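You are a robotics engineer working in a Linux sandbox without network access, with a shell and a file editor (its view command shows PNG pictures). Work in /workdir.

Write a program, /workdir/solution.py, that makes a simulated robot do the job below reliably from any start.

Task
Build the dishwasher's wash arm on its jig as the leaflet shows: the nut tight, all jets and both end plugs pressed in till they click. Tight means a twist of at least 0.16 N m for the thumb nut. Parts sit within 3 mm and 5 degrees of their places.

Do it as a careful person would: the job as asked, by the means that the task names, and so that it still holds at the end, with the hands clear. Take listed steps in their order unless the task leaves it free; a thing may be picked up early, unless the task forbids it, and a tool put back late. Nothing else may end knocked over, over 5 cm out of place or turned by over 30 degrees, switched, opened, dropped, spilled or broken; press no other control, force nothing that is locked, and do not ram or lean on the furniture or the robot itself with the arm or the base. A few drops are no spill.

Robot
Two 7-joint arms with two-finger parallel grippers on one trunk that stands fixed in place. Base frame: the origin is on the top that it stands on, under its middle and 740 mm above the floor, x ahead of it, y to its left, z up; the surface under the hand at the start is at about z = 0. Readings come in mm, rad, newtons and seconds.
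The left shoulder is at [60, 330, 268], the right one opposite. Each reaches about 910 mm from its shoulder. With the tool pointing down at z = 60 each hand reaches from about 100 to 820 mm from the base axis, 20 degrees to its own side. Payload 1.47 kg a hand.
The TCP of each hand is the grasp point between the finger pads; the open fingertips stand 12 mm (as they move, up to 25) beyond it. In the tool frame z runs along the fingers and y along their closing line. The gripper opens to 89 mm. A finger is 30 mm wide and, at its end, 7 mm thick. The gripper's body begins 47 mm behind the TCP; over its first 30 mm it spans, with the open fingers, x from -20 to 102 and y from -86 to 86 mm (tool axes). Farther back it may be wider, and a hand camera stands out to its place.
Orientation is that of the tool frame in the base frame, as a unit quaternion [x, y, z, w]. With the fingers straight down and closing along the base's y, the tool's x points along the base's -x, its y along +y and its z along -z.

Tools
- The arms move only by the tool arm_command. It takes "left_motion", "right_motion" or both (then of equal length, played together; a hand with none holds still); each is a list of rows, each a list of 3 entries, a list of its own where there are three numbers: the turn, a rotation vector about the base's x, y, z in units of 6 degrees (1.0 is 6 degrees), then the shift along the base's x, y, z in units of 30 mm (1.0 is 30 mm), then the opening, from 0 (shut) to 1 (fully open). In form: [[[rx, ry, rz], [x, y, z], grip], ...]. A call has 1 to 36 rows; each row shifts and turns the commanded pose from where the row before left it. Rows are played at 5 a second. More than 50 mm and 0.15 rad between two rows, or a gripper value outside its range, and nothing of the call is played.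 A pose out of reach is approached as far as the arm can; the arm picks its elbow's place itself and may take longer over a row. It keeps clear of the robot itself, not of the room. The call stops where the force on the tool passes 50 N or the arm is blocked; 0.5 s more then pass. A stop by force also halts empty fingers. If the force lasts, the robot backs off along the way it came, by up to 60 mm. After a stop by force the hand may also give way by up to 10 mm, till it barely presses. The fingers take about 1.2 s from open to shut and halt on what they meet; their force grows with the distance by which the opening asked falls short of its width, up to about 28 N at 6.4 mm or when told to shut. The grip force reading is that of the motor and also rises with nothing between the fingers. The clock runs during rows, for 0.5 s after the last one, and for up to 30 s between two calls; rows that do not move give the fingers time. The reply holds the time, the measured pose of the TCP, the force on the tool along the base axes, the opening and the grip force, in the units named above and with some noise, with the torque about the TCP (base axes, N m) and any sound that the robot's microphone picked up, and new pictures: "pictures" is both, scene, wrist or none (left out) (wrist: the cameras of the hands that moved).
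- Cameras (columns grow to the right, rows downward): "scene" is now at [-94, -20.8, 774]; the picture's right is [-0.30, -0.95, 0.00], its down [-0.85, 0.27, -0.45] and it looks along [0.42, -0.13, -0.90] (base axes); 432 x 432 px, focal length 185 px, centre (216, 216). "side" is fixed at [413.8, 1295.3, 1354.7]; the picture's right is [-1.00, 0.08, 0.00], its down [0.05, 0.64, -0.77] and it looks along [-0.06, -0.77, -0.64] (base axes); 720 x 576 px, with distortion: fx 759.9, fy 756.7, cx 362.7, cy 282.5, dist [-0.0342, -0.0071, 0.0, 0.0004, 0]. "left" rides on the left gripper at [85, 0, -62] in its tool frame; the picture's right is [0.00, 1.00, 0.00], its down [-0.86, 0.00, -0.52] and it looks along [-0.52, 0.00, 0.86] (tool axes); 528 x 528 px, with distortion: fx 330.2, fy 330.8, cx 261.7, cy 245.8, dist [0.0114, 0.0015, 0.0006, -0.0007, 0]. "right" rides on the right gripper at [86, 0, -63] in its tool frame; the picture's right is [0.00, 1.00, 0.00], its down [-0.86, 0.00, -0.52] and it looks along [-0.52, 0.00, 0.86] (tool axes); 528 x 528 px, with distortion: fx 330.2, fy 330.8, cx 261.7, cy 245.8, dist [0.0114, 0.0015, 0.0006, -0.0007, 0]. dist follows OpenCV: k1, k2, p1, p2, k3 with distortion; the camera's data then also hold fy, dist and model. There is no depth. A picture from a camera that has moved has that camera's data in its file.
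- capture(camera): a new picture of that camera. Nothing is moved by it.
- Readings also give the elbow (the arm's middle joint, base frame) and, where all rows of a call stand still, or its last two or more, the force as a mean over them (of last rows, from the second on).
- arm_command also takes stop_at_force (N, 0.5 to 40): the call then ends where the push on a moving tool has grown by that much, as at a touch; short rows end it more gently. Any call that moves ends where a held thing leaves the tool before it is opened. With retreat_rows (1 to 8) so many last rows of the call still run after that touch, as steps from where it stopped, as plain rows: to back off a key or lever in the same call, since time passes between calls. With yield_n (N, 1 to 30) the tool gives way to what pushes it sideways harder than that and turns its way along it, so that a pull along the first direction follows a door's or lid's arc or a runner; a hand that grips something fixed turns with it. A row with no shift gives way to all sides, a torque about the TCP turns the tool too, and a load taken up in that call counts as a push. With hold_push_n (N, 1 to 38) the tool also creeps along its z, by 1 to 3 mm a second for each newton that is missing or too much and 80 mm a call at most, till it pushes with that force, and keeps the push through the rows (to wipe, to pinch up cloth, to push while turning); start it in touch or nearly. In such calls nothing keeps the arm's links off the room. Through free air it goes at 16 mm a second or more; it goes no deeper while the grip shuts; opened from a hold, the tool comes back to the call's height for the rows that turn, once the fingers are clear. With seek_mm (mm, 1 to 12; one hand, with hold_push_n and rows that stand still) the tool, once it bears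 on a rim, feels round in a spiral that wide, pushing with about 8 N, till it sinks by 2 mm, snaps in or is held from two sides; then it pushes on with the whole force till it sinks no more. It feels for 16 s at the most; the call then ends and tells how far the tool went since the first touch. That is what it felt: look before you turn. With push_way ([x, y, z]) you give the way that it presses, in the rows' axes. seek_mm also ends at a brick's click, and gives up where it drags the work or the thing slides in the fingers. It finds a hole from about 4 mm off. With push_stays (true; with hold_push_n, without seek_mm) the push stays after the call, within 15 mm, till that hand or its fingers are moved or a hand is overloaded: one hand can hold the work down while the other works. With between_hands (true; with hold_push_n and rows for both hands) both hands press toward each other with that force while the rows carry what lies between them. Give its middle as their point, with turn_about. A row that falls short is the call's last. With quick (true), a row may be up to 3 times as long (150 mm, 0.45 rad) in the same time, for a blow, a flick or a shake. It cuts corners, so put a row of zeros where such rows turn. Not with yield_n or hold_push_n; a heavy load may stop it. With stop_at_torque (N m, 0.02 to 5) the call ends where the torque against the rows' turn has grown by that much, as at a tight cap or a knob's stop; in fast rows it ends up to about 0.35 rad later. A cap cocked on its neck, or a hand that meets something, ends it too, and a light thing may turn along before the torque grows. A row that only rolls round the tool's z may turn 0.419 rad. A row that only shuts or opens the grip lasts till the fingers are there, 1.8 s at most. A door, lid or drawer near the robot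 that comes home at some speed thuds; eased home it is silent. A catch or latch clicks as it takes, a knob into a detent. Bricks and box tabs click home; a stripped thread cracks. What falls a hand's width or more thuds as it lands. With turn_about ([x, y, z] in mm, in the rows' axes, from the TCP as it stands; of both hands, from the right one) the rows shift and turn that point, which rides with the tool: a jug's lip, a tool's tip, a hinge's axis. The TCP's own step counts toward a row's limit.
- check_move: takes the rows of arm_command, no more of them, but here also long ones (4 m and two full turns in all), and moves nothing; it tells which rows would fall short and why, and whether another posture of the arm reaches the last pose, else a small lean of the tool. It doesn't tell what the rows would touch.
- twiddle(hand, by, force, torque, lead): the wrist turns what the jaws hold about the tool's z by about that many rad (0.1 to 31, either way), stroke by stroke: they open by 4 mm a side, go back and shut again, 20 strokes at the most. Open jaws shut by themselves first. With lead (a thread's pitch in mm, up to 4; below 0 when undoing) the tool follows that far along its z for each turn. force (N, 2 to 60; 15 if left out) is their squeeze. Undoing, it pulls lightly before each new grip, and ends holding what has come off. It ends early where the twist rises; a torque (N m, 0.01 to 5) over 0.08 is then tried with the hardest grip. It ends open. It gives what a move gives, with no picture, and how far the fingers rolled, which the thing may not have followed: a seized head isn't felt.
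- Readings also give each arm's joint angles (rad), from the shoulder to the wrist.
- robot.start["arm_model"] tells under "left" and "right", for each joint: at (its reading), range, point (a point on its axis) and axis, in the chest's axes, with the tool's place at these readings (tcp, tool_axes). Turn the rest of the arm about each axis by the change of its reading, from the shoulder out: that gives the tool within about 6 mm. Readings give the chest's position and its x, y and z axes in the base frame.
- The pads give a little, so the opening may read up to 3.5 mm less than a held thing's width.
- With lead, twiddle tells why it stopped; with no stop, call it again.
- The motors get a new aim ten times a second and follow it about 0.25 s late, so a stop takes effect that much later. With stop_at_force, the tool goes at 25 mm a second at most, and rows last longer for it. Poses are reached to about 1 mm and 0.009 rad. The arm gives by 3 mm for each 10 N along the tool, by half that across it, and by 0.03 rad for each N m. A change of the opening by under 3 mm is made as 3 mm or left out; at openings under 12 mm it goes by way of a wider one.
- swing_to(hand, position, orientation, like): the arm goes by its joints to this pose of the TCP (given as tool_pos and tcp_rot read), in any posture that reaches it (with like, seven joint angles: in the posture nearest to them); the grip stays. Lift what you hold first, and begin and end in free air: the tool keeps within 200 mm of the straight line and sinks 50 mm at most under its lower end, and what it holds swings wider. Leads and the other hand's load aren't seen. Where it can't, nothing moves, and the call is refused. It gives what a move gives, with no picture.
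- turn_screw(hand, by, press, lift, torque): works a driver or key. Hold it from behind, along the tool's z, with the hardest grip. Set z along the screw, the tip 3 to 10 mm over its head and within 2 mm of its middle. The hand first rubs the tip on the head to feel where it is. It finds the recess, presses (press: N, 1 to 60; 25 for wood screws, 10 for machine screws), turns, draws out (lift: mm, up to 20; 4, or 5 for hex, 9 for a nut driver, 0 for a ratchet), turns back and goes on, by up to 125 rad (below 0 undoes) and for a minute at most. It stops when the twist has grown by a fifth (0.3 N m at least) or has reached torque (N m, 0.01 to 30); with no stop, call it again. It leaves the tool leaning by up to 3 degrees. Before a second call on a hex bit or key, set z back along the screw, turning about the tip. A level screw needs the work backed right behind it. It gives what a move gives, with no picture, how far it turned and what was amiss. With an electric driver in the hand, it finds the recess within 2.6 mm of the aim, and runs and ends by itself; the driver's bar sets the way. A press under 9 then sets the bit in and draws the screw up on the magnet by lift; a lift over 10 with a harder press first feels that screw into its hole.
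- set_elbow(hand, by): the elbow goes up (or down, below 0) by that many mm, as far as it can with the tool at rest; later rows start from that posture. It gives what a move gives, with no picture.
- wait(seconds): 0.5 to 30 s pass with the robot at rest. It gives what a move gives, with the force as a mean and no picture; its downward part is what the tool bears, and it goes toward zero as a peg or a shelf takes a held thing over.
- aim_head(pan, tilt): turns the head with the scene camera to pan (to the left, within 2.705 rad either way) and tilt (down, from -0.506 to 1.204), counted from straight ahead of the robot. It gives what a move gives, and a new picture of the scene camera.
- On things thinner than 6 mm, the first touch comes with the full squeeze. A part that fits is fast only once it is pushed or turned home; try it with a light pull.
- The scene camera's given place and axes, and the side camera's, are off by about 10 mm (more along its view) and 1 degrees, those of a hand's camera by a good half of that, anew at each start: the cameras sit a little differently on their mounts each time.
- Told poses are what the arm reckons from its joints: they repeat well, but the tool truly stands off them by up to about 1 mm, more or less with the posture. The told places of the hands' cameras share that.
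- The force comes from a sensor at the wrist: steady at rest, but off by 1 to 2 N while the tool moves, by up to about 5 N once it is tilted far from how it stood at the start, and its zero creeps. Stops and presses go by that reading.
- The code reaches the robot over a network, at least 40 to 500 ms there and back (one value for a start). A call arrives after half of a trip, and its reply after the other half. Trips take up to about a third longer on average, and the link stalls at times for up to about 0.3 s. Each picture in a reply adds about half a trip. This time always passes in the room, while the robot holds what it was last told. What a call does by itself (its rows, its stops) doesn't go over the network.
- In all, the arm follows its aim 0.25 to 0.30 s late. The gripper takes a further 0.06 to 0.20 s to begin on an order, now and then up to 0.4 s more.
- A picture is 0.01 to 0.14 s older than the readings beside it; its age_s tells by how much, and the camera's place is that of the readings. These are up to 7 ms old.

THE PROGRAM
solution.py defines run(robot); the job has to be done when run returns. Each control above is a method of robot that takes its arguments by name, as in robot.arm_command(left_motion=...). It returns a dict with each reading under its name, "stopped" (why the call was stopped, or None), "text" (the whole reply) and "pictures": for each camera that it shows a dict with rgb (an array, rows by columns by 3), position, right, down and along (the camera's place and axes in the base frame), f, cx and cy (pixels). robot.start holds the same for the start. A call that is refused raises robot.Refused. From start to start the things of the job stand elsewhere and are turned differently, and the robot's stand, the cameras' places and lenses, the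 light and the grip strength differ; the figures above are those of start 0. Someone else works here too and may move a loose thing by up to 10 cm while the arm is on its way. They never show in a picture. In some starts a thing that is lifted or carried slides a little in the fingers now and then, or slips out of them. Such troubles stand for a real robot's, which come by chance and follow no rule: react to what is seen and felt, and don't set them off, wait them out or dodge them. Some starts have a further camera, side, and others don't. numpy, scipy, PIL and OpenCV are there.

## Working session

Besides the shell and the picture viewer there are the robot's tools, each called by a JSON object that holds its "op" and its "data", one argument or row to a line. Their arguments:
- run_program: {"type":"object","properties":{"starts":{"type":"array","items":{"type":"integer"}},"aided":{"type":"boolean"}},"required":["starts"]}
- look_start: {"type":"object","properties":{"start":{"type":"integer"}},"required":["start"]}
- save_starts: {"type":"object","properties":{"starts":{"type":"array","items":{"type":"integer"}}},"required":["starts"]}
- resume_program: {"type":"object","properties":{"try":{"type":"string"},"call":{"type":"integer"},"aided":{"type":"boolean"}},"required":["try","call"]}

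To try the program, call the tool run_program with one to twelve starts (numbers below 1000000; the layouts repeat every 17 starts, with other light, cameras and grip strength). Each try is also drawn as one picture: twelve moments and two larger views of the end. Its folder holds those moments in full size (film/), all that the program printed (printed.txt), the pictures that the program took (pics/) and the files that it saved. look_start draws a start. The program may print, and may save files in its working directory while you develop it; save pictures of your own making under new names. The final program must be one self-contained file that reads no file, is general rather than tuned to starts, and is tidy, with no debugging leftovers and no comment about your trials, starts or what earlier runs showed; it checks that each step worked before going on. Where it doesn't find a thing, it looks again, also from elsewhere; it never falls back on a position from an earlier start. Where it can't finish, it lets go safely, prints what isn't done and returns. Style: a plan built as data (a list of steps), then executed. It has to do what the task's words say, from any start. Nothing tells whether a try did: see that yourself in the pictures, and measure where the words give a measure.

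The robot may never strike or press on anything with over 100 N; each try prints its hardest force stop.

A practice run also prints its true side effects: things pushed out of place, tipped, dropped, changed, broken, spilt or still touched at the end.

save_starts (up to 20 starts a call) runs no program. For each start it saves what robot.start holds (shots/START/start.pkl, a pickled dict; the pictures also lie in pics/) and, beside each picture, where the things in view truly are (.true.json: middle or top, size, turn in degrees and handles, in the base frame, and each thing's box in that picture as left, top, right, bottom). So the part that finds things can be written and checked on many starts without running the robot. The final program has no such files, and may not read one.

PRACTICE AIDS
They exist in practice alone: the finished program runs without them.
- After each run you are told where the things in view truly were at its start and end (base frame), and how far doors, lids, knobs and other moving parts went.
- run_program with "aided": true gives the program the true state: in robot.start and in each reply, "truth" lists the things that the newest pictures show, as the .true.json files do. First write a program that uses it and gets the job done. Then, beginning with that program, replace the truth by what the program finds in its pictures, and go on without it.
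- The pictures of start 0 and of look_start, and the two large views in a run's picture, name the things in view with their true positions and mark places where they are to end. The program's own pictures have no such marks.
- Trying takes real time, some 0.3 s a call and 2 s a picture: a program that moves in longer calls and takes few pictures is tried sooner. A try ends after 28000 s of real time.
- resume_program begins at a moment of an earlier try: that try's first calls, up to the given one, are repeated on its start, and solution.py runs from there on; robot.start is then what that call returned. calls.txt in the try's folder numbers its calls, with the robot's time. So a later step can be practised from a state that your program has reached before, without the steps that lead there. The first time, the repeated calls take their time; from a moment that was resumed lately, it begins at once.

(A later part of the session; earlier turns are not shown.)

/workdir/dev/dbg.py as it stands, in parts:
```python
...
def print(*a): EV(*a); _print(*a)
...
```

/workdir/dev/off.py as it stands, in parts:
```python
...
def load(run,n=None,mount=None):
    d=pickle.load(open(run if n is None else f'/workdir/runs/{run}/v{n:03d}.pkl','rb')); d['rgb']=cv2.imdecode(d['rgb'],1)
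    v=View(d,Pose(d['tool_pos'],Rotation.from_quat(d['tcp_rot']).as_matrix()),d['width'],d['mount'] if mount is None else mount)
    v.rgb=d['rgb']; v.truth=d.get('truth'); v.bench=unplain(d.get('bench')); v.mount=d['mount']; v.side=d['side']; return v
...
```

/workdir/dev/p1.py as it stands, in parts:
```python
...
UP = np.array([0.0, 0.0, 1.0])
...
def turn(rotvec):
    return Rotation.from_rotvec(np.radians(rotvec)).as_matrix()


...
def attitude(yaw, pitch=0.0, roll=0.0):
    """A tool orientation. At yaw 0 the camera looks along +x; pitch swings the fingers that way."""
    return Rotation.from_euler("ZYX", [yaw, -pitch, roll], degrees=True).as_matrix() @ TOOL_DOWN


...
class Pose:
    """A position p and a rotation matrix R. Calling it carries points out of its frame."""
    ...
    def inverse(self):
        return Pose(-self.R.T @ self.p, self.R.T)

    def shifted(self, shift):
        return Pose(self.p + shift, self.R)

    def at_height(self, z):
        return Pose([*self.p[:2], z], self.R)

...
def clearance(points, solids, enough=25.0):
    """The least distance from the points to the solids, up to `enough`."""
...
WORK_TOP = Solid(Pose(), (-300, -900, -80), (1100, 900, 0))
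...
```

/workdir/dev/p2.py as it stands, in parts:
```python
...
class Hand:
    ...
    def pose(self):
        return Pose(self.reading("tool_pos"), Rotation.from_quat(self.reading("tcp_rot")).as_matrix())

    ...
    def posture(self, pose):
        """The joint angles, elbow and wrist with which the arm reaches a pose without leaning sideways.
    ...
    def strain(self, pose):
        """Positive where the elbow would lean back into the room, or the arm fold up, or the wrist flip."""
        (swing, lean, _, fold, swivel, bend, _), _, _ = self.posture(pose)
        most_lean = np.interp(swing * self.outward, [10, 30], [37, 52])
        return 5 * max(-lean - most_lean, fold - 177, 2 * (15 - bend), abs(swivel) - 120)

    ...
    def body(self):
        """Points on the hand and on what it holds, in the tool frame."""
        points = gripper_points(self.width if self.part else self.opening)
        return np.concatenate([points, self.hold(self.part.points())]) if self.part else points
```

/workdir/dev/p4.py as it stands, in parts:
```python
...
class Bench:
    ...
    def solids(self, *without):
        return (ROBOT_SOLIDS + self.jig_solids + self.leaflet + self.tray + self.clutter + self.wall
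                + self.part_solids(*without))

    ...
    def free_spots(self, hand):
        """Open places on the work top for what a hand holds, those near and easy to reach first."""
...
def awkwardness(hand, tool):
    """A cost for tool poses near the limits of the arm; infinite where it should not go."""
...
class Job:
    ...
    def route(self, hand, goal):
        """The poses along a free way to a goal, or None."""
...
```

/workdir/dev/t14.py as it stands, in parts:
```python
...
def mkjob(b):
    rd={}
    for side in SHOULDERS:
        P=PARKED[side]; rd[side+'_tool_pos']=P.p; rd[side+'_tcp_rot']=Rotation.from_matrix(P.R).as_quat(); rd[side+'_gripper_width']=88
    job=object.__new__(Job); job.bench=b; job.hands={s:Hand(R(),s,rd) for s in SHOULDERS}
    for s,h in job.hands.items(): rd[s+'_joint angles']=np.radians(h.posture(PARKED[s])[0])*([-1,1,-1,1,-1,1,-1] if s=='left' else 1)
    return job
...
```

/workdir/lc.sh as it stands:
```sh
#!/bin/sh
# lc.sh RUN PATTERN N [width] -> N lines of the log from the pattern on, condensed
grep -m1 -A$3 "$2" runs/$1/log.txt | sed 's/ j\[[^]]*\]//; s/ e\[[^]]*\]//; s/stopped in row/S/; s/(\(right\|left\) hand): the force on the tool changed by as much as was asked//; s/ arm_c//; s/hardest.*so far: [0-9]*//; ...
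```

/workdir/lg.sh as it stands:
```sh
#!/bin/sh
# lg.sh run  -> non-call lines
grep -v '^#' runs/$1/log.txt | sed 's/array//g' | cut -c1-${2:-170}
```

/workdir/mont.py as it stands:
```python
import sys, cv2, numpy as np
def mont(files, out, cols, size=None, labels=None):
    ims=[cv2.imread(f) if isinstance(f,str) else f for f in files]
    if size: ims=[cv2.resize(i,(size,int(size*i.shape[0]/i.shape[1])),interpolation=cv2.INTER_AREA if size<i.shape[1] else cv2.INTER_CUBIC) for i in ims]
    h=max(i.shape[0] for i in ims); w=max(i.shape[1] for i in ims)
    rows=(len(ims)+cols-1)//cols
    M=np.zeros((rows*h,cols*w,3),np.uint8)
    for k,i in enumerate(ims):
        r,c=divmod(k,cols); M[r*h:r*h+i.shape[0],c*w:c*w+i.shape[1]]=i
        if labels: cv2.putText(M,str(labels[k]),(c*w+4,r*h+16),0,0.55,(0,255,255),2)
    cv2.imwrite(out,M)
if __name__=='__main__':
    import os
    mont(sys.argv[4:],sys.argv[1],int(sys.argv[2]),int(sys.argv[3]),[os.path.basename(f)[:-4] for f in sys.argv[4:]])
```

{"op": "run_program", "data": {
  "starts": [44,53,57,58,59,62,63,64],
  "aided": true
}}

```text
start 44: the program ran to its end; ended at 438 s after 194 calls; force stops 0; side effects: none; picture: runs/023_start44/film.png
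truly, at the start (base frame, mm): wash arm middle [213.0, -230.0, 12.0], turned -93.0 degrees; bearing ring middle [170.0, 29.0, 5.0], turned -56.0 degrees; bearing ring middle [277.0, 16.0, 5.0], turned -149.0 degrees; blue jet middle [249.0, -468.0, 19.0], turned -90.0 degrees; blue jet middle [293.0, -512.0, 19.0], turned -90.0 degrees; blue jet middle [337.0, -468.0, 19.0], turned -90.0 degrees; blue jet middle [337.0, -512.0, 19.0], turned -90.0 degrees; blue jet middle [381.0, -468.0, 19.0], turned -90.0 degrees; blue jet middle [249.0, -512.0, 19.0], turned -90.0 degrees; orange jet middle [293.0, -468.0, 19.0], turned -90.0 degrees; orange jet middle [381.0, -512.0, 19.0], turned -90.0 degrees; end plug middle [426.0, 75.0, 10.0], turned -100.0 degrees; end plug middle [493.0, 64.0, 10.0], turned -92.0 degrees; thumb nut middle [233.0, 81.0, 9.0], turned 56.0 degrees; wash arm leaflet middle [539.0, -221.0, 133.0], turned -90.0 degrees
truly, at the end (base frame, mm): wash arm middle [330.0, -201.0, 51.0], turned -90.0 degrees; bearing ring middle [330.0, -201.0, 68.0], turned -55.0 degrees; blue jet middle [249.0, -468.0, 19.0], turned -90.0 degrees; blue jet middle [293.0, -512.0, 19.0], turned -90.0 degrees; blue jet middle [337.0, -468.0, 19.0], turned -90.0 degrees; blue jet middle [337.0, -512.0, 19.0], turned -90.0 degrees; blue jet middle [381.0, -468.0, 19.0], turned -90.0 degrees; blue jet middle [249.0, -512.0, 19.0], turned -90.0 degrees; orange jet middle [293.0, -468.0, 19.0], turned -90.0 degrees; orange jet middle [381.0, -512.0, 19.0], turned -90.0 degrees; end plug middle [426.0, 75.0, 10.0], turned -100.0 degrees; thumb nut middle [330.0, -200.0, 82.0], turned 157.0 degrees; pan support middle [345.0, 300.0, 31.0], turned -70.0 degrees;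 spill ring middle [345.0, 459.0, 9.0], turned -90.0 degrees; wash arm leaflet middle [539.0, -221.0, 133.0], turned -90.0 degrees; small burner head middle [178.0, 390.0, 13.0], turned 75.0 degrees
thumb nut: the thumb nut slipped out
Not done: measure the wash arm's holes, find the jets, blue jet at 112 mm, blue jet at 77 mm, blue jet at 42 mm, blue jet at -42 mm, blue jet at -77 mm, blue jet at -112 mm, orange jet at 152 mm, orange jet at -152 mm, end plug at 190 mm, end plug at -190 mm

start 53: the program ran to its end; ended at 411 s after 164 calls; force stops 0; side effects: none; picture: runs/023_start53/film.png
truly, at the start (base frame, mm): wash arm middle [206.0, -242.0, 12.0], turned 85.0 degrees; bearing ring middle [394.0, 52.0, 5.0], turned 98.0 degrees; bearing ring middle [214.0, 38.0, 5.0], turned -173.0 degrees; blue jet middle [299.0, -518.0, 19.0], turned -90.0 degrees; blue jet middle [343.0, -562.0, 19.0], turned -90.0 degrees; blue jet middle [387.0, -518.0, 19.0], turned -90.0 degrees; blue jet middle [387.0, -562.0, 19.0], turned -90.0 degrees; blue jet middle [431.0, -518.0, 19.0], turned -90.0 degrees; blue jet middle [299.0, -562.0, 19.0], turned -90.0 degrees; orange jet middle [343.0, -518.0, 19.0], turned -90.0 degrees; orange jet middle [431.0, -562.0, 19.0], turned -90.0 degrees; end plug middle [535.0, -31.0, 10.0], turned -146.0 degrees; end plug middle [445.0, 15.0, 10.0], turned -99.0 degrees; thumb nut middle [292.0, -71.0, 9.0], turned -148.0 degrees; pan support middle [395.0, 250.0, 31.0], turned -70.0 degrees; wash arm leaflet middle [586.0, -311.0, 133.0], turned -92.0 degrees
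truly, at the end (base frame, mm): wash arm middle [379.0, -250.0, 51.0], turned 90.0 degrees; bearing ring middle [380.0, -250.0, 68.0], turned -172.0 degrees; blue jet middle [299.0, -518.0, 19.0], turned -90.0 degrees; blue jet middle [343.0, -562.0, 19.0], turned -90.0 degrees; blue jet middle [387.0, -518.0, 19.0], turned -90.0 degrees; blue jet middle [387.0, -562.0, 19.0], turned -90.0 degrees; blue jet middle [431.0, -518.0, 19.0], turned -90.0 degrees; blue jet middle [299.0, -562.0, 19.0], turned -90.0 degrees; orange jet middle [343.0, -518.0, 19.0], turned -90.0 degrees; orange jet middle [431.0, -562.0, 19.0], turned -90.0 degrees; end plug middle [535.0, -31.0, 10.0], turned -146.0 degrees; end plug middle [445.0, 15.0, 10.0], turned -99.0 degrees; thumb nut middle [380.0, -250.0, 82.0], turned -178.0 degrees; spill ring middle [395.0, 409.0, 9.0], turned -90.0 degrees; wash arm leaflet middle [586.0, -311.0, 133.0], turned -92.0 degrees; pan support middle [395.0, 250.0, 31.0], turned -70.0 degrees
wash arm: the wash arm slipped out
wash arm: the wash arm slipped out
Not done: measure the wash arm's holes, find the jets, blue jet at 112 mm, blue jet at 77 mm, blue jet at 42 mm, blue jet at -42 mm, blue jet at -77 mm, blue jet at -112 mm, orange jet at 152 mm, orange jet at -152 mm, end plug at 190 mm, end plug at -190 mm

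start 57: the program ran to its end; ended at 826 s after 1003 calls; force stops 0; side effects: none; picture: runs/023_start57/film.png
truly, at the start (base frame, mm): wash arm middle [284.0, -246.0, 12.0], turned -94.0 degrees; bearing ring middle [236.0, 88.0, 5.0], turned 103.0 degrees; bearing ring middle [181.0, -190.0, 5.0], turned -8.0 degrees; blue jet middle [299.0, -518.0, 19.0], turned -90.0 degrees; blue jet middle [343.0, -562.0, 19.0], turned -90.0 degrees; blue jet middle [387.0, -518.0, 19.0], turned -90.0 degrees; blue jet middle [387.0, -562.0, 19.0], turned -90.0 degrees; blue jet middle [431.0, -518.0, 19.0], turned -90.0 degrees; blue jet middle [299.0, -562.0, 19.0], turned -90.0 degrees; orange jet middle [343.0, -518.0, 19.0], turned -90.0 degrees; orange jet middle [431.0, -562.0, 19.0], turned -90.0 degrees; end plug middle [391.0, -53.0, 10.0], turned -105.0 degrees; end plug middle [473.0, -39.0, 10.0], turned -79.0 degrees; thumb nut middle [464.0, -180.0, 9.0], turned 62.0 degrees; wash arm leaflet middle [616.0, -276.0, 133.0], turned -87.0 degrees; pan support middle [395.0, 250.0, 31.0], turned -70.0 degrees
truly, at the end (base frame, mm): wash arm middle [317.0, -248.0, 17.0], turned -89.0 degrees; bearing ring middle [236.0, 88.0, 5.0], turned 103.0 degrees; bearing ring middle [380.0, -250.0, 35.0], turned -14.0 degrees; blue jet middle [299.0, -518.0, 19.0], turned -90.0 degrees; blue jet middle [343.0, -562.0, 19.0], turned -90.0 degrees; blue jet middle [387.0, -518.0, 19.0], turned -90.0 degrees; blue jet middle [387.0, -562.0, 19.0], turned -90.0 degrees; blue jet middle [431.0, -518.0, 19.0], turned -90.0 degrees; blue jet middle [299.0, -562.0, 19.0], turned -90.0 degrees; orange jet middle [343.0, -518.0, 19.0],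 turned -90.0 degrees; orange jet middle [431.0, -562.0, 19.0], turned -90.0 degrees; end plug middle [320.0, 30.0, 10.0], turned -121.0 degrees; end plug middle [473.0, -39.0, 10.0], turned -79.0 degrees; thumb nut middle [419.0, 30.0, 9.0], turned 62.0 degrees; spill ring middle [395.0, 409.0, 9.0], turned -90.0 degrees; pan support middle [395.0, 250.0, 31.0], turned -70.0 degrees
wash arm: the wash arm slipped out
wash arm: the fingers missed the wash arm
wash arm: the fingers missed the wash arm
wash arm: the fingers missed the wash arm
wash arm: the fingers missed the wash arm
wash arm: the fingers missed the wash arm
wash arm: the fingers missed the wash arm
wash arm: the fingers missed the wash arm
wash arm: the fingers missed the wash arm
wash arm: the fingers missed the wash arm
wash arm: the fingers missed the wash arm
wash arm: the fingers missed the wash arm
wash arm: the fingers missed the wash arm
wash arm: the fingers missed the wash arm
wash arm: the fingers missed the wash arm
Not done: wash arm, upper ring, thumb nut, measure the wash arm's holes, find the jets, blue jet at 112 mm, blue jet at 77 mm, blue jet at 42 mm, blue jet at -42 mm, blue jet at -77 mm, blue jet at -112 mm, orange jet at 152 mm, orange jet at -152 mm, end plug at 190 mm, end plug at -190 mm

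start 58: the program ran to its end; ended at 364 s after 266 calls; force stops 0; side effects: none; picture: runs/023_start58/film.png
truly, at the start (base frame, mm): wash arm middle [237.0, -280.0, 12.0], turned -75.0 degrees; bearing ring middle [225.0, 87.0, 5.0], turned 124.0 degrees; bearing ring middle [355.0, 31.0, 5.0], turned -166.0 degrees; blue jet middle [299.0, -518.0, 19.0], turned -90.0 degrees; blue jet middle [343.0, -562.0, 19.0], turned -90.0 degrees; blue jet middle [387.0, -518.0, 19.0], turned -90.0 degrees; blue jet middle [387.0, -562.0, 19.0], turned -90.0 degrees; blue jet middle [431.0, -518.0, 19.0], turned -90.0 degrees; blue jet middle [299.0, -562.0, 19.0], turned -90.0 degrees; orange jet middle [343.0, -518.0, 19.0], turned -90.0 degrees; orange jet middle [431.0, -562.0, 19.0], turned -90.0 degrees; end plug middle [396.0, -62.0, 10.0], turned -151.0 degrees; end plug middle [435.0, -1.0, 10.0], turned -91.0 degrees; thumb nut middle [266.0, 8.0, 9.0], turned 150.0 degrees; wash arm leaflet middle [585.0, -182.0, 133.0], turned -92.0 degrees; pan support middle [395.0, 250.0, 31.0], turned -70.0 degrees
truly, at the end (base frame, mm): wash arm middle [231.0, -261.0, 12.0], turned -90.0 degrees; bearing ring middle [225.0, 87.0, 5.0], turned 124.0 degrees; bearing ring middle [380.0, -250.0, 35.0], turned -165.0 degrees; blue jet middle [299.0, -518.0, 19.0], turned -90.0 degrees; blue jet middle [343.0, -562.0, 19.0], turned -90.0 degrees; blue jet middle [387.0, -518.0, 19.0], turned -90.0 degrees; blue jet middle [387.0, -562.0, 19.0], turned -90.0 degrees; blue jet middle [431.0, -518.0, 19.0], turned -90.0 degrees; blue jet middle [299.0, -562.0, 19.0], turned -90.0 degrees; orange jet middle [343.0, -518.0, 19.0], turned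 -90.0 degrees; orange jet middle [431.0, -562.0, 19.0], turned -90.0 degrees; end plug middle [420.0, 91.0, 10.0], turned -125.0 degrees; end plug middle [319.0, 109.0, 10.0], turned 149.0 degrees; thumb nut middle [266.0, 8.0, 9.0], turned 150.0 degrees; spill ring middle [395.0, 409.0, 9.0], turned -90.0 degrees; pan support middle [395.0, 250.0, 31.0], turned -70.0 degrees
clear the way for the wash arm: the end plug slipped out
wash arm: the wash arm slipped out
wash arm: a wash arm is nowhere to be seen
Not done: wash arm, upper ring, thumb nut, measure the wash arm's holes, find the jets, blue jet at 112 mm, blue jet at 77 mm, blue jet at 42 mm, blue jet at -42 mm, blue jet at -77 mm, blue jet at -112 mm, orange jet at 152 mm, orange jet at -152 mm, end plug at 190 mm, end plug at -190 mm

start 59: the program ran to its end; ended at 246 s after 173 calls; force stops 0; side effects: none; picture: runs/023_start59/film.png
truly, at the start (base frame, mm): wash arm middle [232.0, -283.0, 12.0], turned -103.0 degrees; bearing ring middle [336.0, 124.0, 5.0], turned 146.0 degrees; bearing ring middle [106.0, -50.0, 5.0], turned 63.0 degrees; blue jet middle [299.0, -518.0, 19.0], turned -90.0 degrees; blue jet middle [343.0, -562.0, 19.0], turned -90.0 degrees; blue jet middle [387.0, -518.0, 19.0], turned -90.0 degrees; blue jet middle [387.0, -562.0, 19.0], turned -90.0 degrees; blue jet middle [431.0, -518.0, 19.0], turned -90.0 degrees; blue jet middle [299.0, -562.0, 19.0], turned -90.0 degrees; orange jet middle [343.0, -518.0, 19.0], turned -90.0 degrees; orange jet middle [431.0, -562.0, 19.0], turned -90.0 degrees; end plug middle [443.0, 28.0, 10.0], turned -96.0 degrees; end plug middle [552.0, 94.0, 10.0], turned -79.0 degrees; thumb nut middle [453.0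, -120.0, 9.0], turned 103.0 degrees; wash arm leaflet middle [608.0, -297.0, 133.0], turned -87.0 degrees; pan support middle [395.0, 250.0, 31.0], turned -70.0 degrees
truly, at the end (base frame, mm): wash arm middle [304.0, -251.0, 12.0], turned -94.0 degrees; bearing ring middle [336.0, 124.0, 5.0], turned 146.0 degrees; bearing ring middle [380.0, -251.0, 35.0], turned -20.0 degrees; blue jet middle [299.0, -518.0, 19.0], turned -90.0 degrees; blue jet middle [343.0, -562.0, 19.0], turned -90.0 degrees; blue jet middle [387.0, -518.0, 19.0], turned -90.0 degrees; blue jet middle [387.0, -562.0, 19.0], turned -90.0 degrees; blue jet middle [431.0, -518.0, 19.0], turned -90.0 degrees; blue jet middle [299.0, -562.0, 19.0], turned -90.0 degrees; orange jet middle [343.0, -518.0, 19.0], turned -90.0 degrees; orange jet middle [431.0, -562.0, 19.0], turned -90.0 degrees; end plug middle [443.0, 28.0, 10.0], turned -96.0 degrees; end plug middle [552.0, 94.0, 10.0], turned -79.0 degrees; thumb nut middle [453.0, -120.0, 9.0], turned 103.0 degrees; spill ring middle [395.0, 409.0, 9.0], turned -90.0 degrees; wash arm leaflet middle [608.0, -297.0, 133.0], turned -87.0 degrees
lower ring: the bearing ring slipped out
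lower ring: the fingers missed the bearing ring
wash arm: the wash arm slipped out
wash arm: the wash arm slipped out
wash arm: there is no place to put the wash arm
wash arm: there is no place to put the wash arm
wash arm: there is no place to put the wash arm
wash arm: there is no place to put the wash arm
wash arm: there is no place to put the wash arm
wash arm: there is no place to put the wash arm
wash arm: there is no place to put the wash arm
wash arm: there is no place to put the wash arm
wash arm: there is no place to put the wash arm
wash arm: there is no place to put the wash arm
wash arm: there is no place to put the wash arm
wash arm: there is no place to put the wash arm
wash arm: there is no place to put the wash arm
Not done: wash arm, upper ring, thumb nut, measure the wash arm's holes, find the jets, blue jet at 112 mm, blue jet at 77 mm, blue jet at 42 mm, blue jet at -42 mm, blue jet at -77 mm, blue jet at -112 mm, orange jet at 152 mm, orange jet at -152 mm, end plug at 190 mm, end plug at -190 mm

start 62: the program ran to its end; ended at 386 s after 139 calls; force stops 0; side effects: none; picture: runs/023_start62/film.png
truly, at the start (base frame, mm): wash arm middle [213.0, -233.0, 12.0], turned 101.0 degrees; bearing ring middle [294.0, 113.0, 5.0], turned -178.0 degrees; bearing ring middle [426.0, -50.0, 5.0], turned -24.0 degrees; blue jet middle [299.0, -518.0, 19.0], turned -90.0 degrees; blue jet middle [343.0, -562.0, 19.0], turned -90.0 degrees; blue jet middle [387.0, -518.0, 19.0], turned -90.0 degrees; blue jet middle [387.0, -562.0, 19.0], turned -90.0 degrees; blue jet middle [431.0, -518.0, 19.0], turned -90.0 degrees; blue jet middle [299.0, -562.0, 19.0], turned -90.0 degrees; orange jet middle [343.0, -518.0,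 19.0], turned -90.0 degrees; orange jet middle [431.0, -562.0, 19.0], turned -90.0 degrees; end plug middle [315.0, -55.0, 10.0], turned -126.0 degrees; end plug middle [456.0, 116.0, 10.0], turned -89.0 degrees; thumb nut middle [465.0, -123.0, 9.0], turned 168.0 degrees; wash arm leaflet middle [607.0, -223.0, 133.0], turned -90.0 degrees
truly, at the end (base frame, mm): wash arm middle [380.0, -250.0, 51.0], turned 90.0 degrees; bearing ring middle [380.0, -250.0, 68.0], turned -177.0 degrees; bearing ring middle [380.0, -250.0, 35.0], turned 53.0 degrees; blue jet middle [299.0, -518.0, 19.0], turned -90.0 degrees; blue jet middle [343.0, -562.0, 19.0], turned -90.0 degrees; blue jet middle [387.0, -518.0, 19.0], turned -90.0 degrees; blue jet middle [387.0, -562.0, 19.0], turned -90.0 degrees; blue jet middle [431.0, -518.0, 19.0], turned -90.0 degrees; blue jet middle [299.0, -562.0, 19.0], turned -90.0 degrees; orange jet middle [343.0, -518.0, 19.0], turned -90.0 degrees; orange jet middle [431.0, -562.0, 19.0], turned -90.0 degrees; end plug middle [315.0, -55.0, 10.0], turned -126.0 degrees; end plug middle [456.0, 116.0, 10.0], turned -89.0 degrees; thumb nut middle [380.0, -250.0, 82.0], turned -131.0 degrees; spill ring middle [395.0, 409.0, 9.0], turned -90.0 degrees; pan support middle [395.0, 250.0, 31.0], turned -70.0 degrees
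lower ring: the fingers missed the bearing ring
wash arm: the wash arm slipped out
Not done: measure the wash arm's holes, find the jets, blue jet at 112 mm, blue jet at 77 mm, blue jet at 42 mm, blue jet at -42 mm, blue jet at -77 mm, blue jet at -112 mm, orange jet at 152 mm, orange jet at -152 mm, end plug at 190 mm, end plug at -190 mm

start 63: the program ran to its end; ended at 508 s after 274 calls; force stops 0; side effects: none; picture: runs/023_start63/film.png
truly, at the start (base frame, mm): wash arm middle [246.0, -266.0, 12.0], turned 101.0 degrees; bearing ring middle [73.0, -106.0, 5.0], turned 88.0 degrees; bearing ring middle [436.0, 1.0, 5.0], turned 66.0 degrees; blue jet middle [299.0, -518.0, 19.0], turned -90.0 degrees; blue jet middle [343.0, -562.0, 19.0], turned -90.0 degrees; blue jet middle [387.0, -518.0, 19.0], turned -90.0 degrees; blue jet middle [387.0, -562.0, 19.0], turned -90.0 degrees; blue jet middle [431.0, -518.0, 19.0], turned -90.0 degrees; blue jet middle [299.0, -562.0, 19.0], turned -90.0 degrees; orange jet middle [343.0, -518.0, 19.0], turned -90.0 degrees; orange jet middle [431.0, -562.0, 19.0], turned -90.0 degrees; end plug middle [363.0, -42.0, 10.0], turned -123.0 degrees; end plug middle [460.0, 86.0, 10.0], turned -86.0 degrees; thumb nut middle [451.0, -122.0, 9.0], turned -125.0 degrees; wash arm leaflet middle [604.0, -248.0, 133.0], turned -86.0 degrees; pan support middle [395.0, 250.0, 31.0], turned -70.0 degrees
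truly, at the end (base frame, mm): wash arm middle [380.0, -250.0, 51.0], turned 90.0 degrees; bearing ring middle [380.0, -250.0, 68.0], turned 88.0 degrees; bearing ring middle [380.0, -250.0, 35.0], turned 65.0 degrees; blue jet middle [299.0, -518.0, 19.0], turned -90.0 degrees; blue jet middle [343.0, -562.0, 19.0], turned -90.0 degrees; blue jet middle [387.0, -518.0, 19.0], turned -90.0 degrees; blue jet middle [387.0, -562.0, 19.0], turned -90.0 degrees; blue jet middle [431.0, -518.0, 19.0], turned -90.0 degrees; blue jet middle [299.0, -562.0, 19.0], turned -90.0 degrees; orange jet middle [343.0, -518.0, 19.0], turned -90.0 degrees; orange jet middle [431.0, -562.0, 19.0], turned -90.0 degrees; end plug middle [363.0, -42.0, 10.0], turned -123.0 degrees; end plug middle [460.0, 86.0, 10.0], turned -86.0 degrees; thumb nut middle [380.0, -250.0, 82.0], turned -45.0 degrees; spill ring middle [395.0, 409.0, 9.0], turned -90.0 degrees; pan support middle [395.0, 250.0, 31.0], turned -70.0 degrees
wash arm: the wash arm slipped out
wash arm: the wash arm slipped out
wash arm: the wash arm slipped out
Not done: measure the wash arm's holes, find the jets, blue jet at 112 mm, blue jet at 77 mm, blue jet at 42 mm, blue jet at -42 mm, blue jet at -77 mm, blue jet at -112 mm, orange jet at 152 mm, orange jet at -152 mm, end plug at 190 mm, end plug at -190 mm

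start 64: the program ran to its end; ended at 404 s after 159 calls; force stops 0; side effects: none; picture: runs/023_start64/film.png
truly, at the start (base frame, mm): wash arm middle [230.0, -235.0, 12.0], turned -95.0 degrees; bearing ring middle [115.0, -83.0, 5.0], turned -78.0 degrees; bearing ring middle [484.0, 146.0, 5.0], turned 172.0 degrees; blue jet middle [249.0, -468.0, 19.0], turned -90.0 degrees; blue jet middle [293.0, -512.0, 19.0], turned -90.0 degrees; blue jet middle [337.0, -468.0, 19.0], turned -90.0 degrees; blue jet middle [337.0, -512.0, 19.0], turned -90.0 degrees; blue jet middle [381.0, -468.0, 19.0], turned -90.0 degrees; blue jet middle [249.0, -512.0, 19.0], turned -90.0 degrees; orange jet middle [293.0, -468.0, 19.0], turned -90.0 degrees; orange jet middle [381.0, -512.0, 19.0], turned -90.0 degrees; end plug middle [499.0, -30.0, 10.0], turned -104.0 degrees; end plug middle [444.0, 32.0, 10.0], turned -98.0 degrees; thumb nut middle [292.0, 54.0, 9.0], turned 67.0 degrees; wash arm leaflet middle [567.0, -296.0, 133.0], turned -92.0 degrees
truly, at the end (base frame, mm): wash arm middle [330.0, -200.0, 51.0], turned -90.0 degrees; bearing ring middle [330.0, -200.0, 68.0], turned 128.0 degrees; blue jet middle [249.0, -468.0, 19.0], turned -90.0 degrees; blue jet middle [293.0, -512.0, 19.0], turned -90.0 degrees; blue jet middle [337.0, -468.0, 19.0], turned -90.0 degrees; blue jet middle [337.0, -512.0, 19.0], turned -90.0 degrees; blue jet middle [381.0, -468.0, 19.0], turned -90.0 degrees; blue jet middle [249.0, -512.0, 19.0], turned -90.0 degrees; orange jet middle [293.0, -468.0, 19.0], turned -90.0 degrees; orange jet middle [381.0, -512.0, 19.0], turned -90.0 degrees; end plug middle [499.0, -30.0, 10.0], turned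 -104.0 degrees; end plug middle [444.0, 32.0, 10.0], turned -98.0 degrees; thumb nut middle [330.0, -200.0, 82.0], turned 76.0 degrees; wash arm leaflet middle [567.0, -296.0, 133.0], turned -92.0 degrees; pan support middle [345.0, 300.0, 31.0], turned -70.0 degrees; spill ring middle [345.0, 459.0, 9.0], turned -90.0 degrees
wash arm: the wash arm slipped out
upper ring: the fingers missed the bearing ring
Not done: measure the wash arm's holes, find the jets, blue jet at 112 mm, blue jet at 77 mm, blue jet at 42 mm, blue jet at -42 mm, blue jet at -77 mm, blue jet at -112 mm, orange jet at 152 mm, orange jet at -152 mm, end plug at 190 mm, end plug at -190 mm
```

```bash
cd /workdir && for r in 57 58 59; do echo "--- $r"; ./lg.sh 023_start$r 170 | grep -A26 "== wash arm" | grep -v "^adjust\|None" | head -14; done; ./lc.sh 023_start57 "INJECTED" 40 170 | grep -B12 -m1 missed
```

```text
--- 57
== wash arm cpu 14
sight wash arm [ 284.7 -245.8    0. ] ax[0. 0. 1.] d[ 0.1 -0.3  0. ] err[0.7 0.2 0. ] tilt0 yaw-94.0
gripped wash arm  [ 284.7 -245.8    0. ] ax [0. 0. 1.] tool [86.4 -0.1  0.2] w 54.1
!! INJECTED drop of wash arm at [ 317.3 -247.3  150.5]
!! wash arm: the wash arm slipped out
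sight wash arm [ 313.6 -248.4    4.6] ax[-0.  0.  1.] d[  -3.6   -1.  -120.8] err[-3.4 -0.4 -0.4] tilt12 yaw-89.0
!! wash arm: the fingers missed the wash arm
sight wash arm [ 314.9 -247.8    4.5] ax[-0.  0.  1.] d[ 1.3  0.4 -0.1] err[-2.1  0.3 -0.5] tilt12 yaw-89.0
!! wash arm: the fingers missed the wash arm
sight wash arm [ 314.8 -248.     4.9] ax[-0.  0.  1.] d[-0.2 -0.2  0.4] err[-2.2  0.1 -0.1] tilt12 yaw-89.0
!! wash arm: the fingers missed the wash arm
sight wash arm [ 314.5 -248.1    4.7] ax[-0.  0.  1.] d[-0.3 -0.1 -0.2] err[-2.5 -0.  -0.3] tilt12 yaw-89.0
!! wash arm: the fingers missed the wash arm
sight wash arm [ 314.9 -247.8    4.9] ax[-0.  0.  1.] d[0.4 0.3 0.2] err[-2.1  0.3 -0.1] tilt12 yaw-89.0
--- 58
== wash arm cpu 18
sight wash arm [ 236.6 -280.4    0. ] ax[0. 0. 1.] d[ 0.1 -0.2  0. ] err[-0.4 -0.4 -0. ] tilt0 yaw-75.0
gripped wash arm  [ 236.6 -280.4    0. ] ax [0. 0. 1.] tool [105.1   0.2   0.1] w 54.1
!! INJECTED drop of wash arm at [ 330.1 -261.6  122.5]
!! wash arm: the wash arm slipped out
--- 59
== wash arm cpu 11
sight wash arm [ 231.8 -282.9    0. ] ax[0. 0. 1.] d[0.  0.2 0. ] err[-0.2  0.1  0. ] tilt0 yaw-103.0
gripped wash arm  [ 231.8 -282.9    0. ] ax [0. 0. 1.] tool [ 77.  -14.3  -0.2] w 54.0
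!! INJECTED drop of wash arm at [ 256.7 -268.4   75.5]
!! wash arm: the wash arm slipped out
sight wash arm [ 272.3 -274.1    0. ] ax[0. 0. 1.] d[ 16.   -2.3 -47.1] err[-0.7 -0.1 -0. ] tilt0 yaw-96.0
sight wash arm [ 272.1 -274.4    0. ] ax[0. 0. 1.] d[-0.1 -0.3  0. ] err[-0.9 -0.4  0. ] tilt0 yaw-96.0
gripped wash arm  [ 272.1 -274.4    0. ] ax [0. 0. 1.] tool [83.7  0.2  0. ] w 54.0
!! INJECTED drop of wash arm at [ 303.4 -250.2   96.6]
!! wash arm: the wash arm slipped out
sight wash arm [ 302.7 -250.7    0. ] ax[0. 0. 1.] d[ -0.8  -0.8 -71.6] err[-0.3  0.3  0. ] tilt0 yaw-94.0
sight wash arm [ 302.7 -250.7    0. ] ax[0. 0. 1.] d[-0. -0.  0.] err[-0.3  0.3  0. ] tilt0 yaw-94.0
gripped wash arm  [ 302.7 -250.7    0. ] ax [0. 0. 1.] tool [ 85.9 -27.9  -0. ] w 54.0
!! wash arm: there is no place to put the wash arm
```

```bash
cd /workdir && ./lc.sh 023_start57 "^sight wash arm \[ 313" 70 150 | grep -B9 -m1 missed | cut -c1-170; echo; grep -A12 "gripped wash arm  \[ 302" runs/023_start59/log.txt | sed 's/ j\[[^]]*\]//; s/ e\[[^]]*\]//' | cut -c1-200; ls runs/023_start58/v*.pkl | tail -32 | head -12 | xargs -n1 basename | tr '\n' ' '; python3 - <<'E'
exec(open('/workdir/dev/off.py').read())
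f=sorted(glob.glob('/workdir/runs/023_start58/v*.pkl'))
for x in f[-30:]:
    T=[t for t in load(x).truth if t['name']=='wash arm']
    if T and T[0]['tilt']: print(x,T); break
E
```

```text
adjust [9, 7, 9, 7, 9] [ 313.6 -248.1 4.8] 0.16 [ 2.91 -2.62 -0.33 0.17 -0.01 0.94] 0.22
#173 185.3 r n5 p[ 381.6 -250.2 159.1] a[121.6 -4.4 -0.2] F[-0.1 -0.5 0. ] w76.0
#174 186.9 r n5 p[ 326.9 -206. 125.1] a[ 96.3 -23. -0. ] F[-0.1 -0.4 -0.3] w76.0
#175 188.3 r swing n0 p[ 326.9 -205.8 125.2] a[ 96.4 -23. -0.2] F[-0.1 -0.2 -0.4] w76.0
#176 189.6 r n3 p[ 313.2 -196.1 115.3] a[ 90.1 -28.2 0. ] F[-0.3 -0.3 -0.3] w76.0
#177 190.8 r n3 p[ 313.1 -225.5 58.8] a[ 90. -28.2 0. ] F[-0.3 -0.2 -0.1] w76.0
#178 193.1 r n9 saf=6 p[ 314.8 -235.8 38.6] a[ 89.9 -28.1 -0.4] F[-1.6 0.3 0.1] w75.7 S 9 
#179 194.3 r n3 p[ 315. -235.4 38.5] a[ 90.1 -28.1 -0.4] F[-1.6 0.1 0. ] w75.7
#180 195.5 r n3 p[ 312.6 -195.7 115.4] a[ 90.1 -27.7 0.1] F[-0.3 -0.5 -0.4] w76.0
!! wash arm: the fingers missed the wash arm

gripped wash arm  [ 302.7 -250.7    0. ] ax [0. 0. 1.] tool [ 85.9 -27.9  -0. ] w 54.0
#150 206.2 l arm_c n3  p[ 304.1 -236.2   84.2] a[ 85.9 -27.7   0.1] F[ 0.1 -0.4 -3.3] w54.0
!! wash arm: there is no place to put the wash arm
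#151 207.9 l arm_c n2  p[ 304.3 -236.6   86.2] a[ 85.9 -27.7  -0. ] F[-0.1 -0.5 -3.3] w54.0
!! wash arm: there is no place to put the wash arm
#152 209.6 l arm_c n2  p[ 304.3 -236.6   86.1] a[ 85.9 -27.7  -0. ] F[-0.3 -0.4 -3.4] w54.0
!! wash arm: there is no place to put the wash arm
#153 211.3 l arm_c n2  p[ 304.3 -236.6   86.1] a[ 85.9 -27.7  -0. ] F[-0.3 -0.5 -3.4] w54.0
!! wash arm: there is no place to put the wash arm
#154 213.1 l arm_c n2  p[ 304.3 -236.6   86.1] a[ 85.9 -27.7  -0. ] F[-0.2 -0.3 -3.4] w54.0
!! wash arm: there is no place to put the wash arm
#155 214.8 l arm_c n2  p[ 304.3 -236.6   86.1] a[ 85.9 -27.7  -0. ] F[-0.2 -0.6 -3.4] w54.0
!! wash arm: there is no place to put the wash arm
v092.pkl v105.pkl v110.pkl v123.pkl v127.pkl v142.pkl v152.pkl v156.pkl v160.pkl v164.pkl v167.pkl v182.pkl /workdir/runs/023_start58/v123.pkl [{'name': 'wash arm', 'centre': [231.0, -261.0, 12.0], 'size': [380.0, 54.0, 24.0], 'yaw': -90.0, 'tilt': 180, 'foot_top_z': [0.0, 24.0]}]
```

```bash
cd /workdir && cat > dev/t24.py <<'E'
exec(open('/workdir/dev/t14.py').read())
v=load(sorted(glob.glob('/workdir/runs/023_start59/v*.pkl'))[-1]); b=v.bench; job=mkjob(b); h=job.hands['left']
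def sethand(h,P,w):
    h.readings[h.side+'_tool_pos']=P.p; h.readings[h.side+'_tcp_rot']=Rotation.from_matrix(P.R).as_quat(); h.readings[h.side+'_gripper_width']=w
    h.readings[h.side+'_joint angles']=np.radians(h.posture(P)[0])*([-1,1,-1,1,-1,1,-1] if h.side=='left' else 1)
G=Pose([304.1,-236.2,38],attitude(85.9,-27.8)); h.part=b.arm; h.hold=G.inverse()*b.arm.pose; sethand(h,G.at_height(85),54); h.opening=0
print([(p.kind.name,p.state,p.pose and p.pose.p) for p in b.parts if p.pose])
for spot in b.free_spots(h)[:8]:
    R=turn(4*UP)@h.pose.R
    middle, lowest = R @ h.hold(h.part.kind.middle), (h.body() @ R.T)[:, 2].min()
    goal = Pose([*(spot - middle)[:2], -lowest], R).shifted(25*UP)
    S=b.solids(h.part)+[WORK_TOP]
    print(spot,goal.p,awkwardness(h,goal),clearance(goal(h.body()),S),clearance(h.pose(h.body()),S),bool(job.route(h,goal)))
E
python3 dev/t24.py
```

```text
[('bearing ring', 'loose', array([335.24, 123.65,   0.  ])), ('wash arm', 'loose', array([ 302.71, -250.67,    0.  ])), ('bearing ring', 'fitted', array([ 379.48, -249.76,   30.  ])), ('thumb nut', 'loose', array([ 453.43, -119.51,    0.  ])), ('end plug', 'loose', array([446.53,  27.66,  10.4 ])), ('end plug', 'loose', array([555.14,  94.75,  10.4 ]))]
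[ 264.51 -250.      0.  ] [ 264.89 -235.47   63.  ] inf 22.11756673555844 19.2423076425777 False
[ 239.51 -250.01    0.  ] [ 239.89 -235.47   63.  ] inf 25.0 19.2423076425777 False
[ 209.51 -250.01    0.  ] [ 209.89 -235.48   63.  ] inf 25.0 19.2423076425777 False
[ 279.51 -250.      0.  ] [ 279.89 -235.47   63.  ] inf 20.23717004511002 19.2423076425777 False
[ 264.5 -200.     0. ] [ 264.89 -185.47   63.  ] inf 25.0 19.2423076425777 False
[ 239.5  -200.01    0.  ] [ 239.89 -185.47   63.  ] inf 25.0 19.2423076425777 False
[ 209.5  -200.01    0.  ] [ 209.89 -185.48   63.  ] inf 25.0 19.2423076425777 False
[ 279.5 -200.     0. ] [ 279.89 -185.47   63.  ] inf 25.0 19.2423076425777 False
```

```bash
cd /workdir && cat >> dev/t24.py <<'E'
for P in (G,G.at_height(85),goal,goal.shifted([50,-30,0])): print(P.p,h.posture(P)[0],h.strain(P),h.strain(P.shifted(50*UP)))
E
python3 dev/t24.py | tail -4; grep -B3 "gripped wash arm  \[ 302" runs/023_start59/log.txt | cut -c1-200
```

```text
[ 304.1 -236.2   38. ] [-65.89  33.09   0.   113.67 -57.38  15.17  81.83] -1.729224360140229 -40.96108790901841
[ 304.1 -236.2   85. ] [-65.42  27.05   0.   114.34 -43.93  18.82  68.18] -38.22478656568528 -88.96131433842226
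[ 279.89 -185.47   63.  ] [-66.43  21.85   0.   128.49 -70.42  11.46  91.24] 35.38101752479308 -5.5948810584407305
[ 329.89 -215.47   63.  ] [-62.85  28.61   0.   116.34 -51.72  15.79  75.14] -7.868256788863146 -53.708977024184
#147 200.5 l arm_c n2  p[ 304.8 -223.9   63.7] a[ 85.9 -28.2   0.2] F[ 0.3 -0.4  0.1] w76.5 j[ 1.   0.5  0.2  2.   0.7  0.2 -1.2] e[157. 171. 500.]
#148 203.0 l arm_c n9 stop_at_force=6 p[ 304.3 -236.4   37.5] a[ 85.9 -28.2   0.2] F[ 0.  -0.1  0.2] w76.5 j[ 1.   0.6  0.2  2.   0.7  0.2 -1.2] e[167. 154. 483.]
#149 204.9 l arm_c n3  p[ 303.7 -237.    38.8] a[ 85.9 -27.9  -0. ] F[-0.5  0.3  2.3] w54.0 j[ 1.   0.6  0.2  2.   0.7  0.2 -1.1] e[165. 153. 483.]
gripped wash arm  [ 302.7 -250.7    0. ] ax [0. 0. 1.] tool [ 85.9 -27.9  -0. ] w 54.0
```

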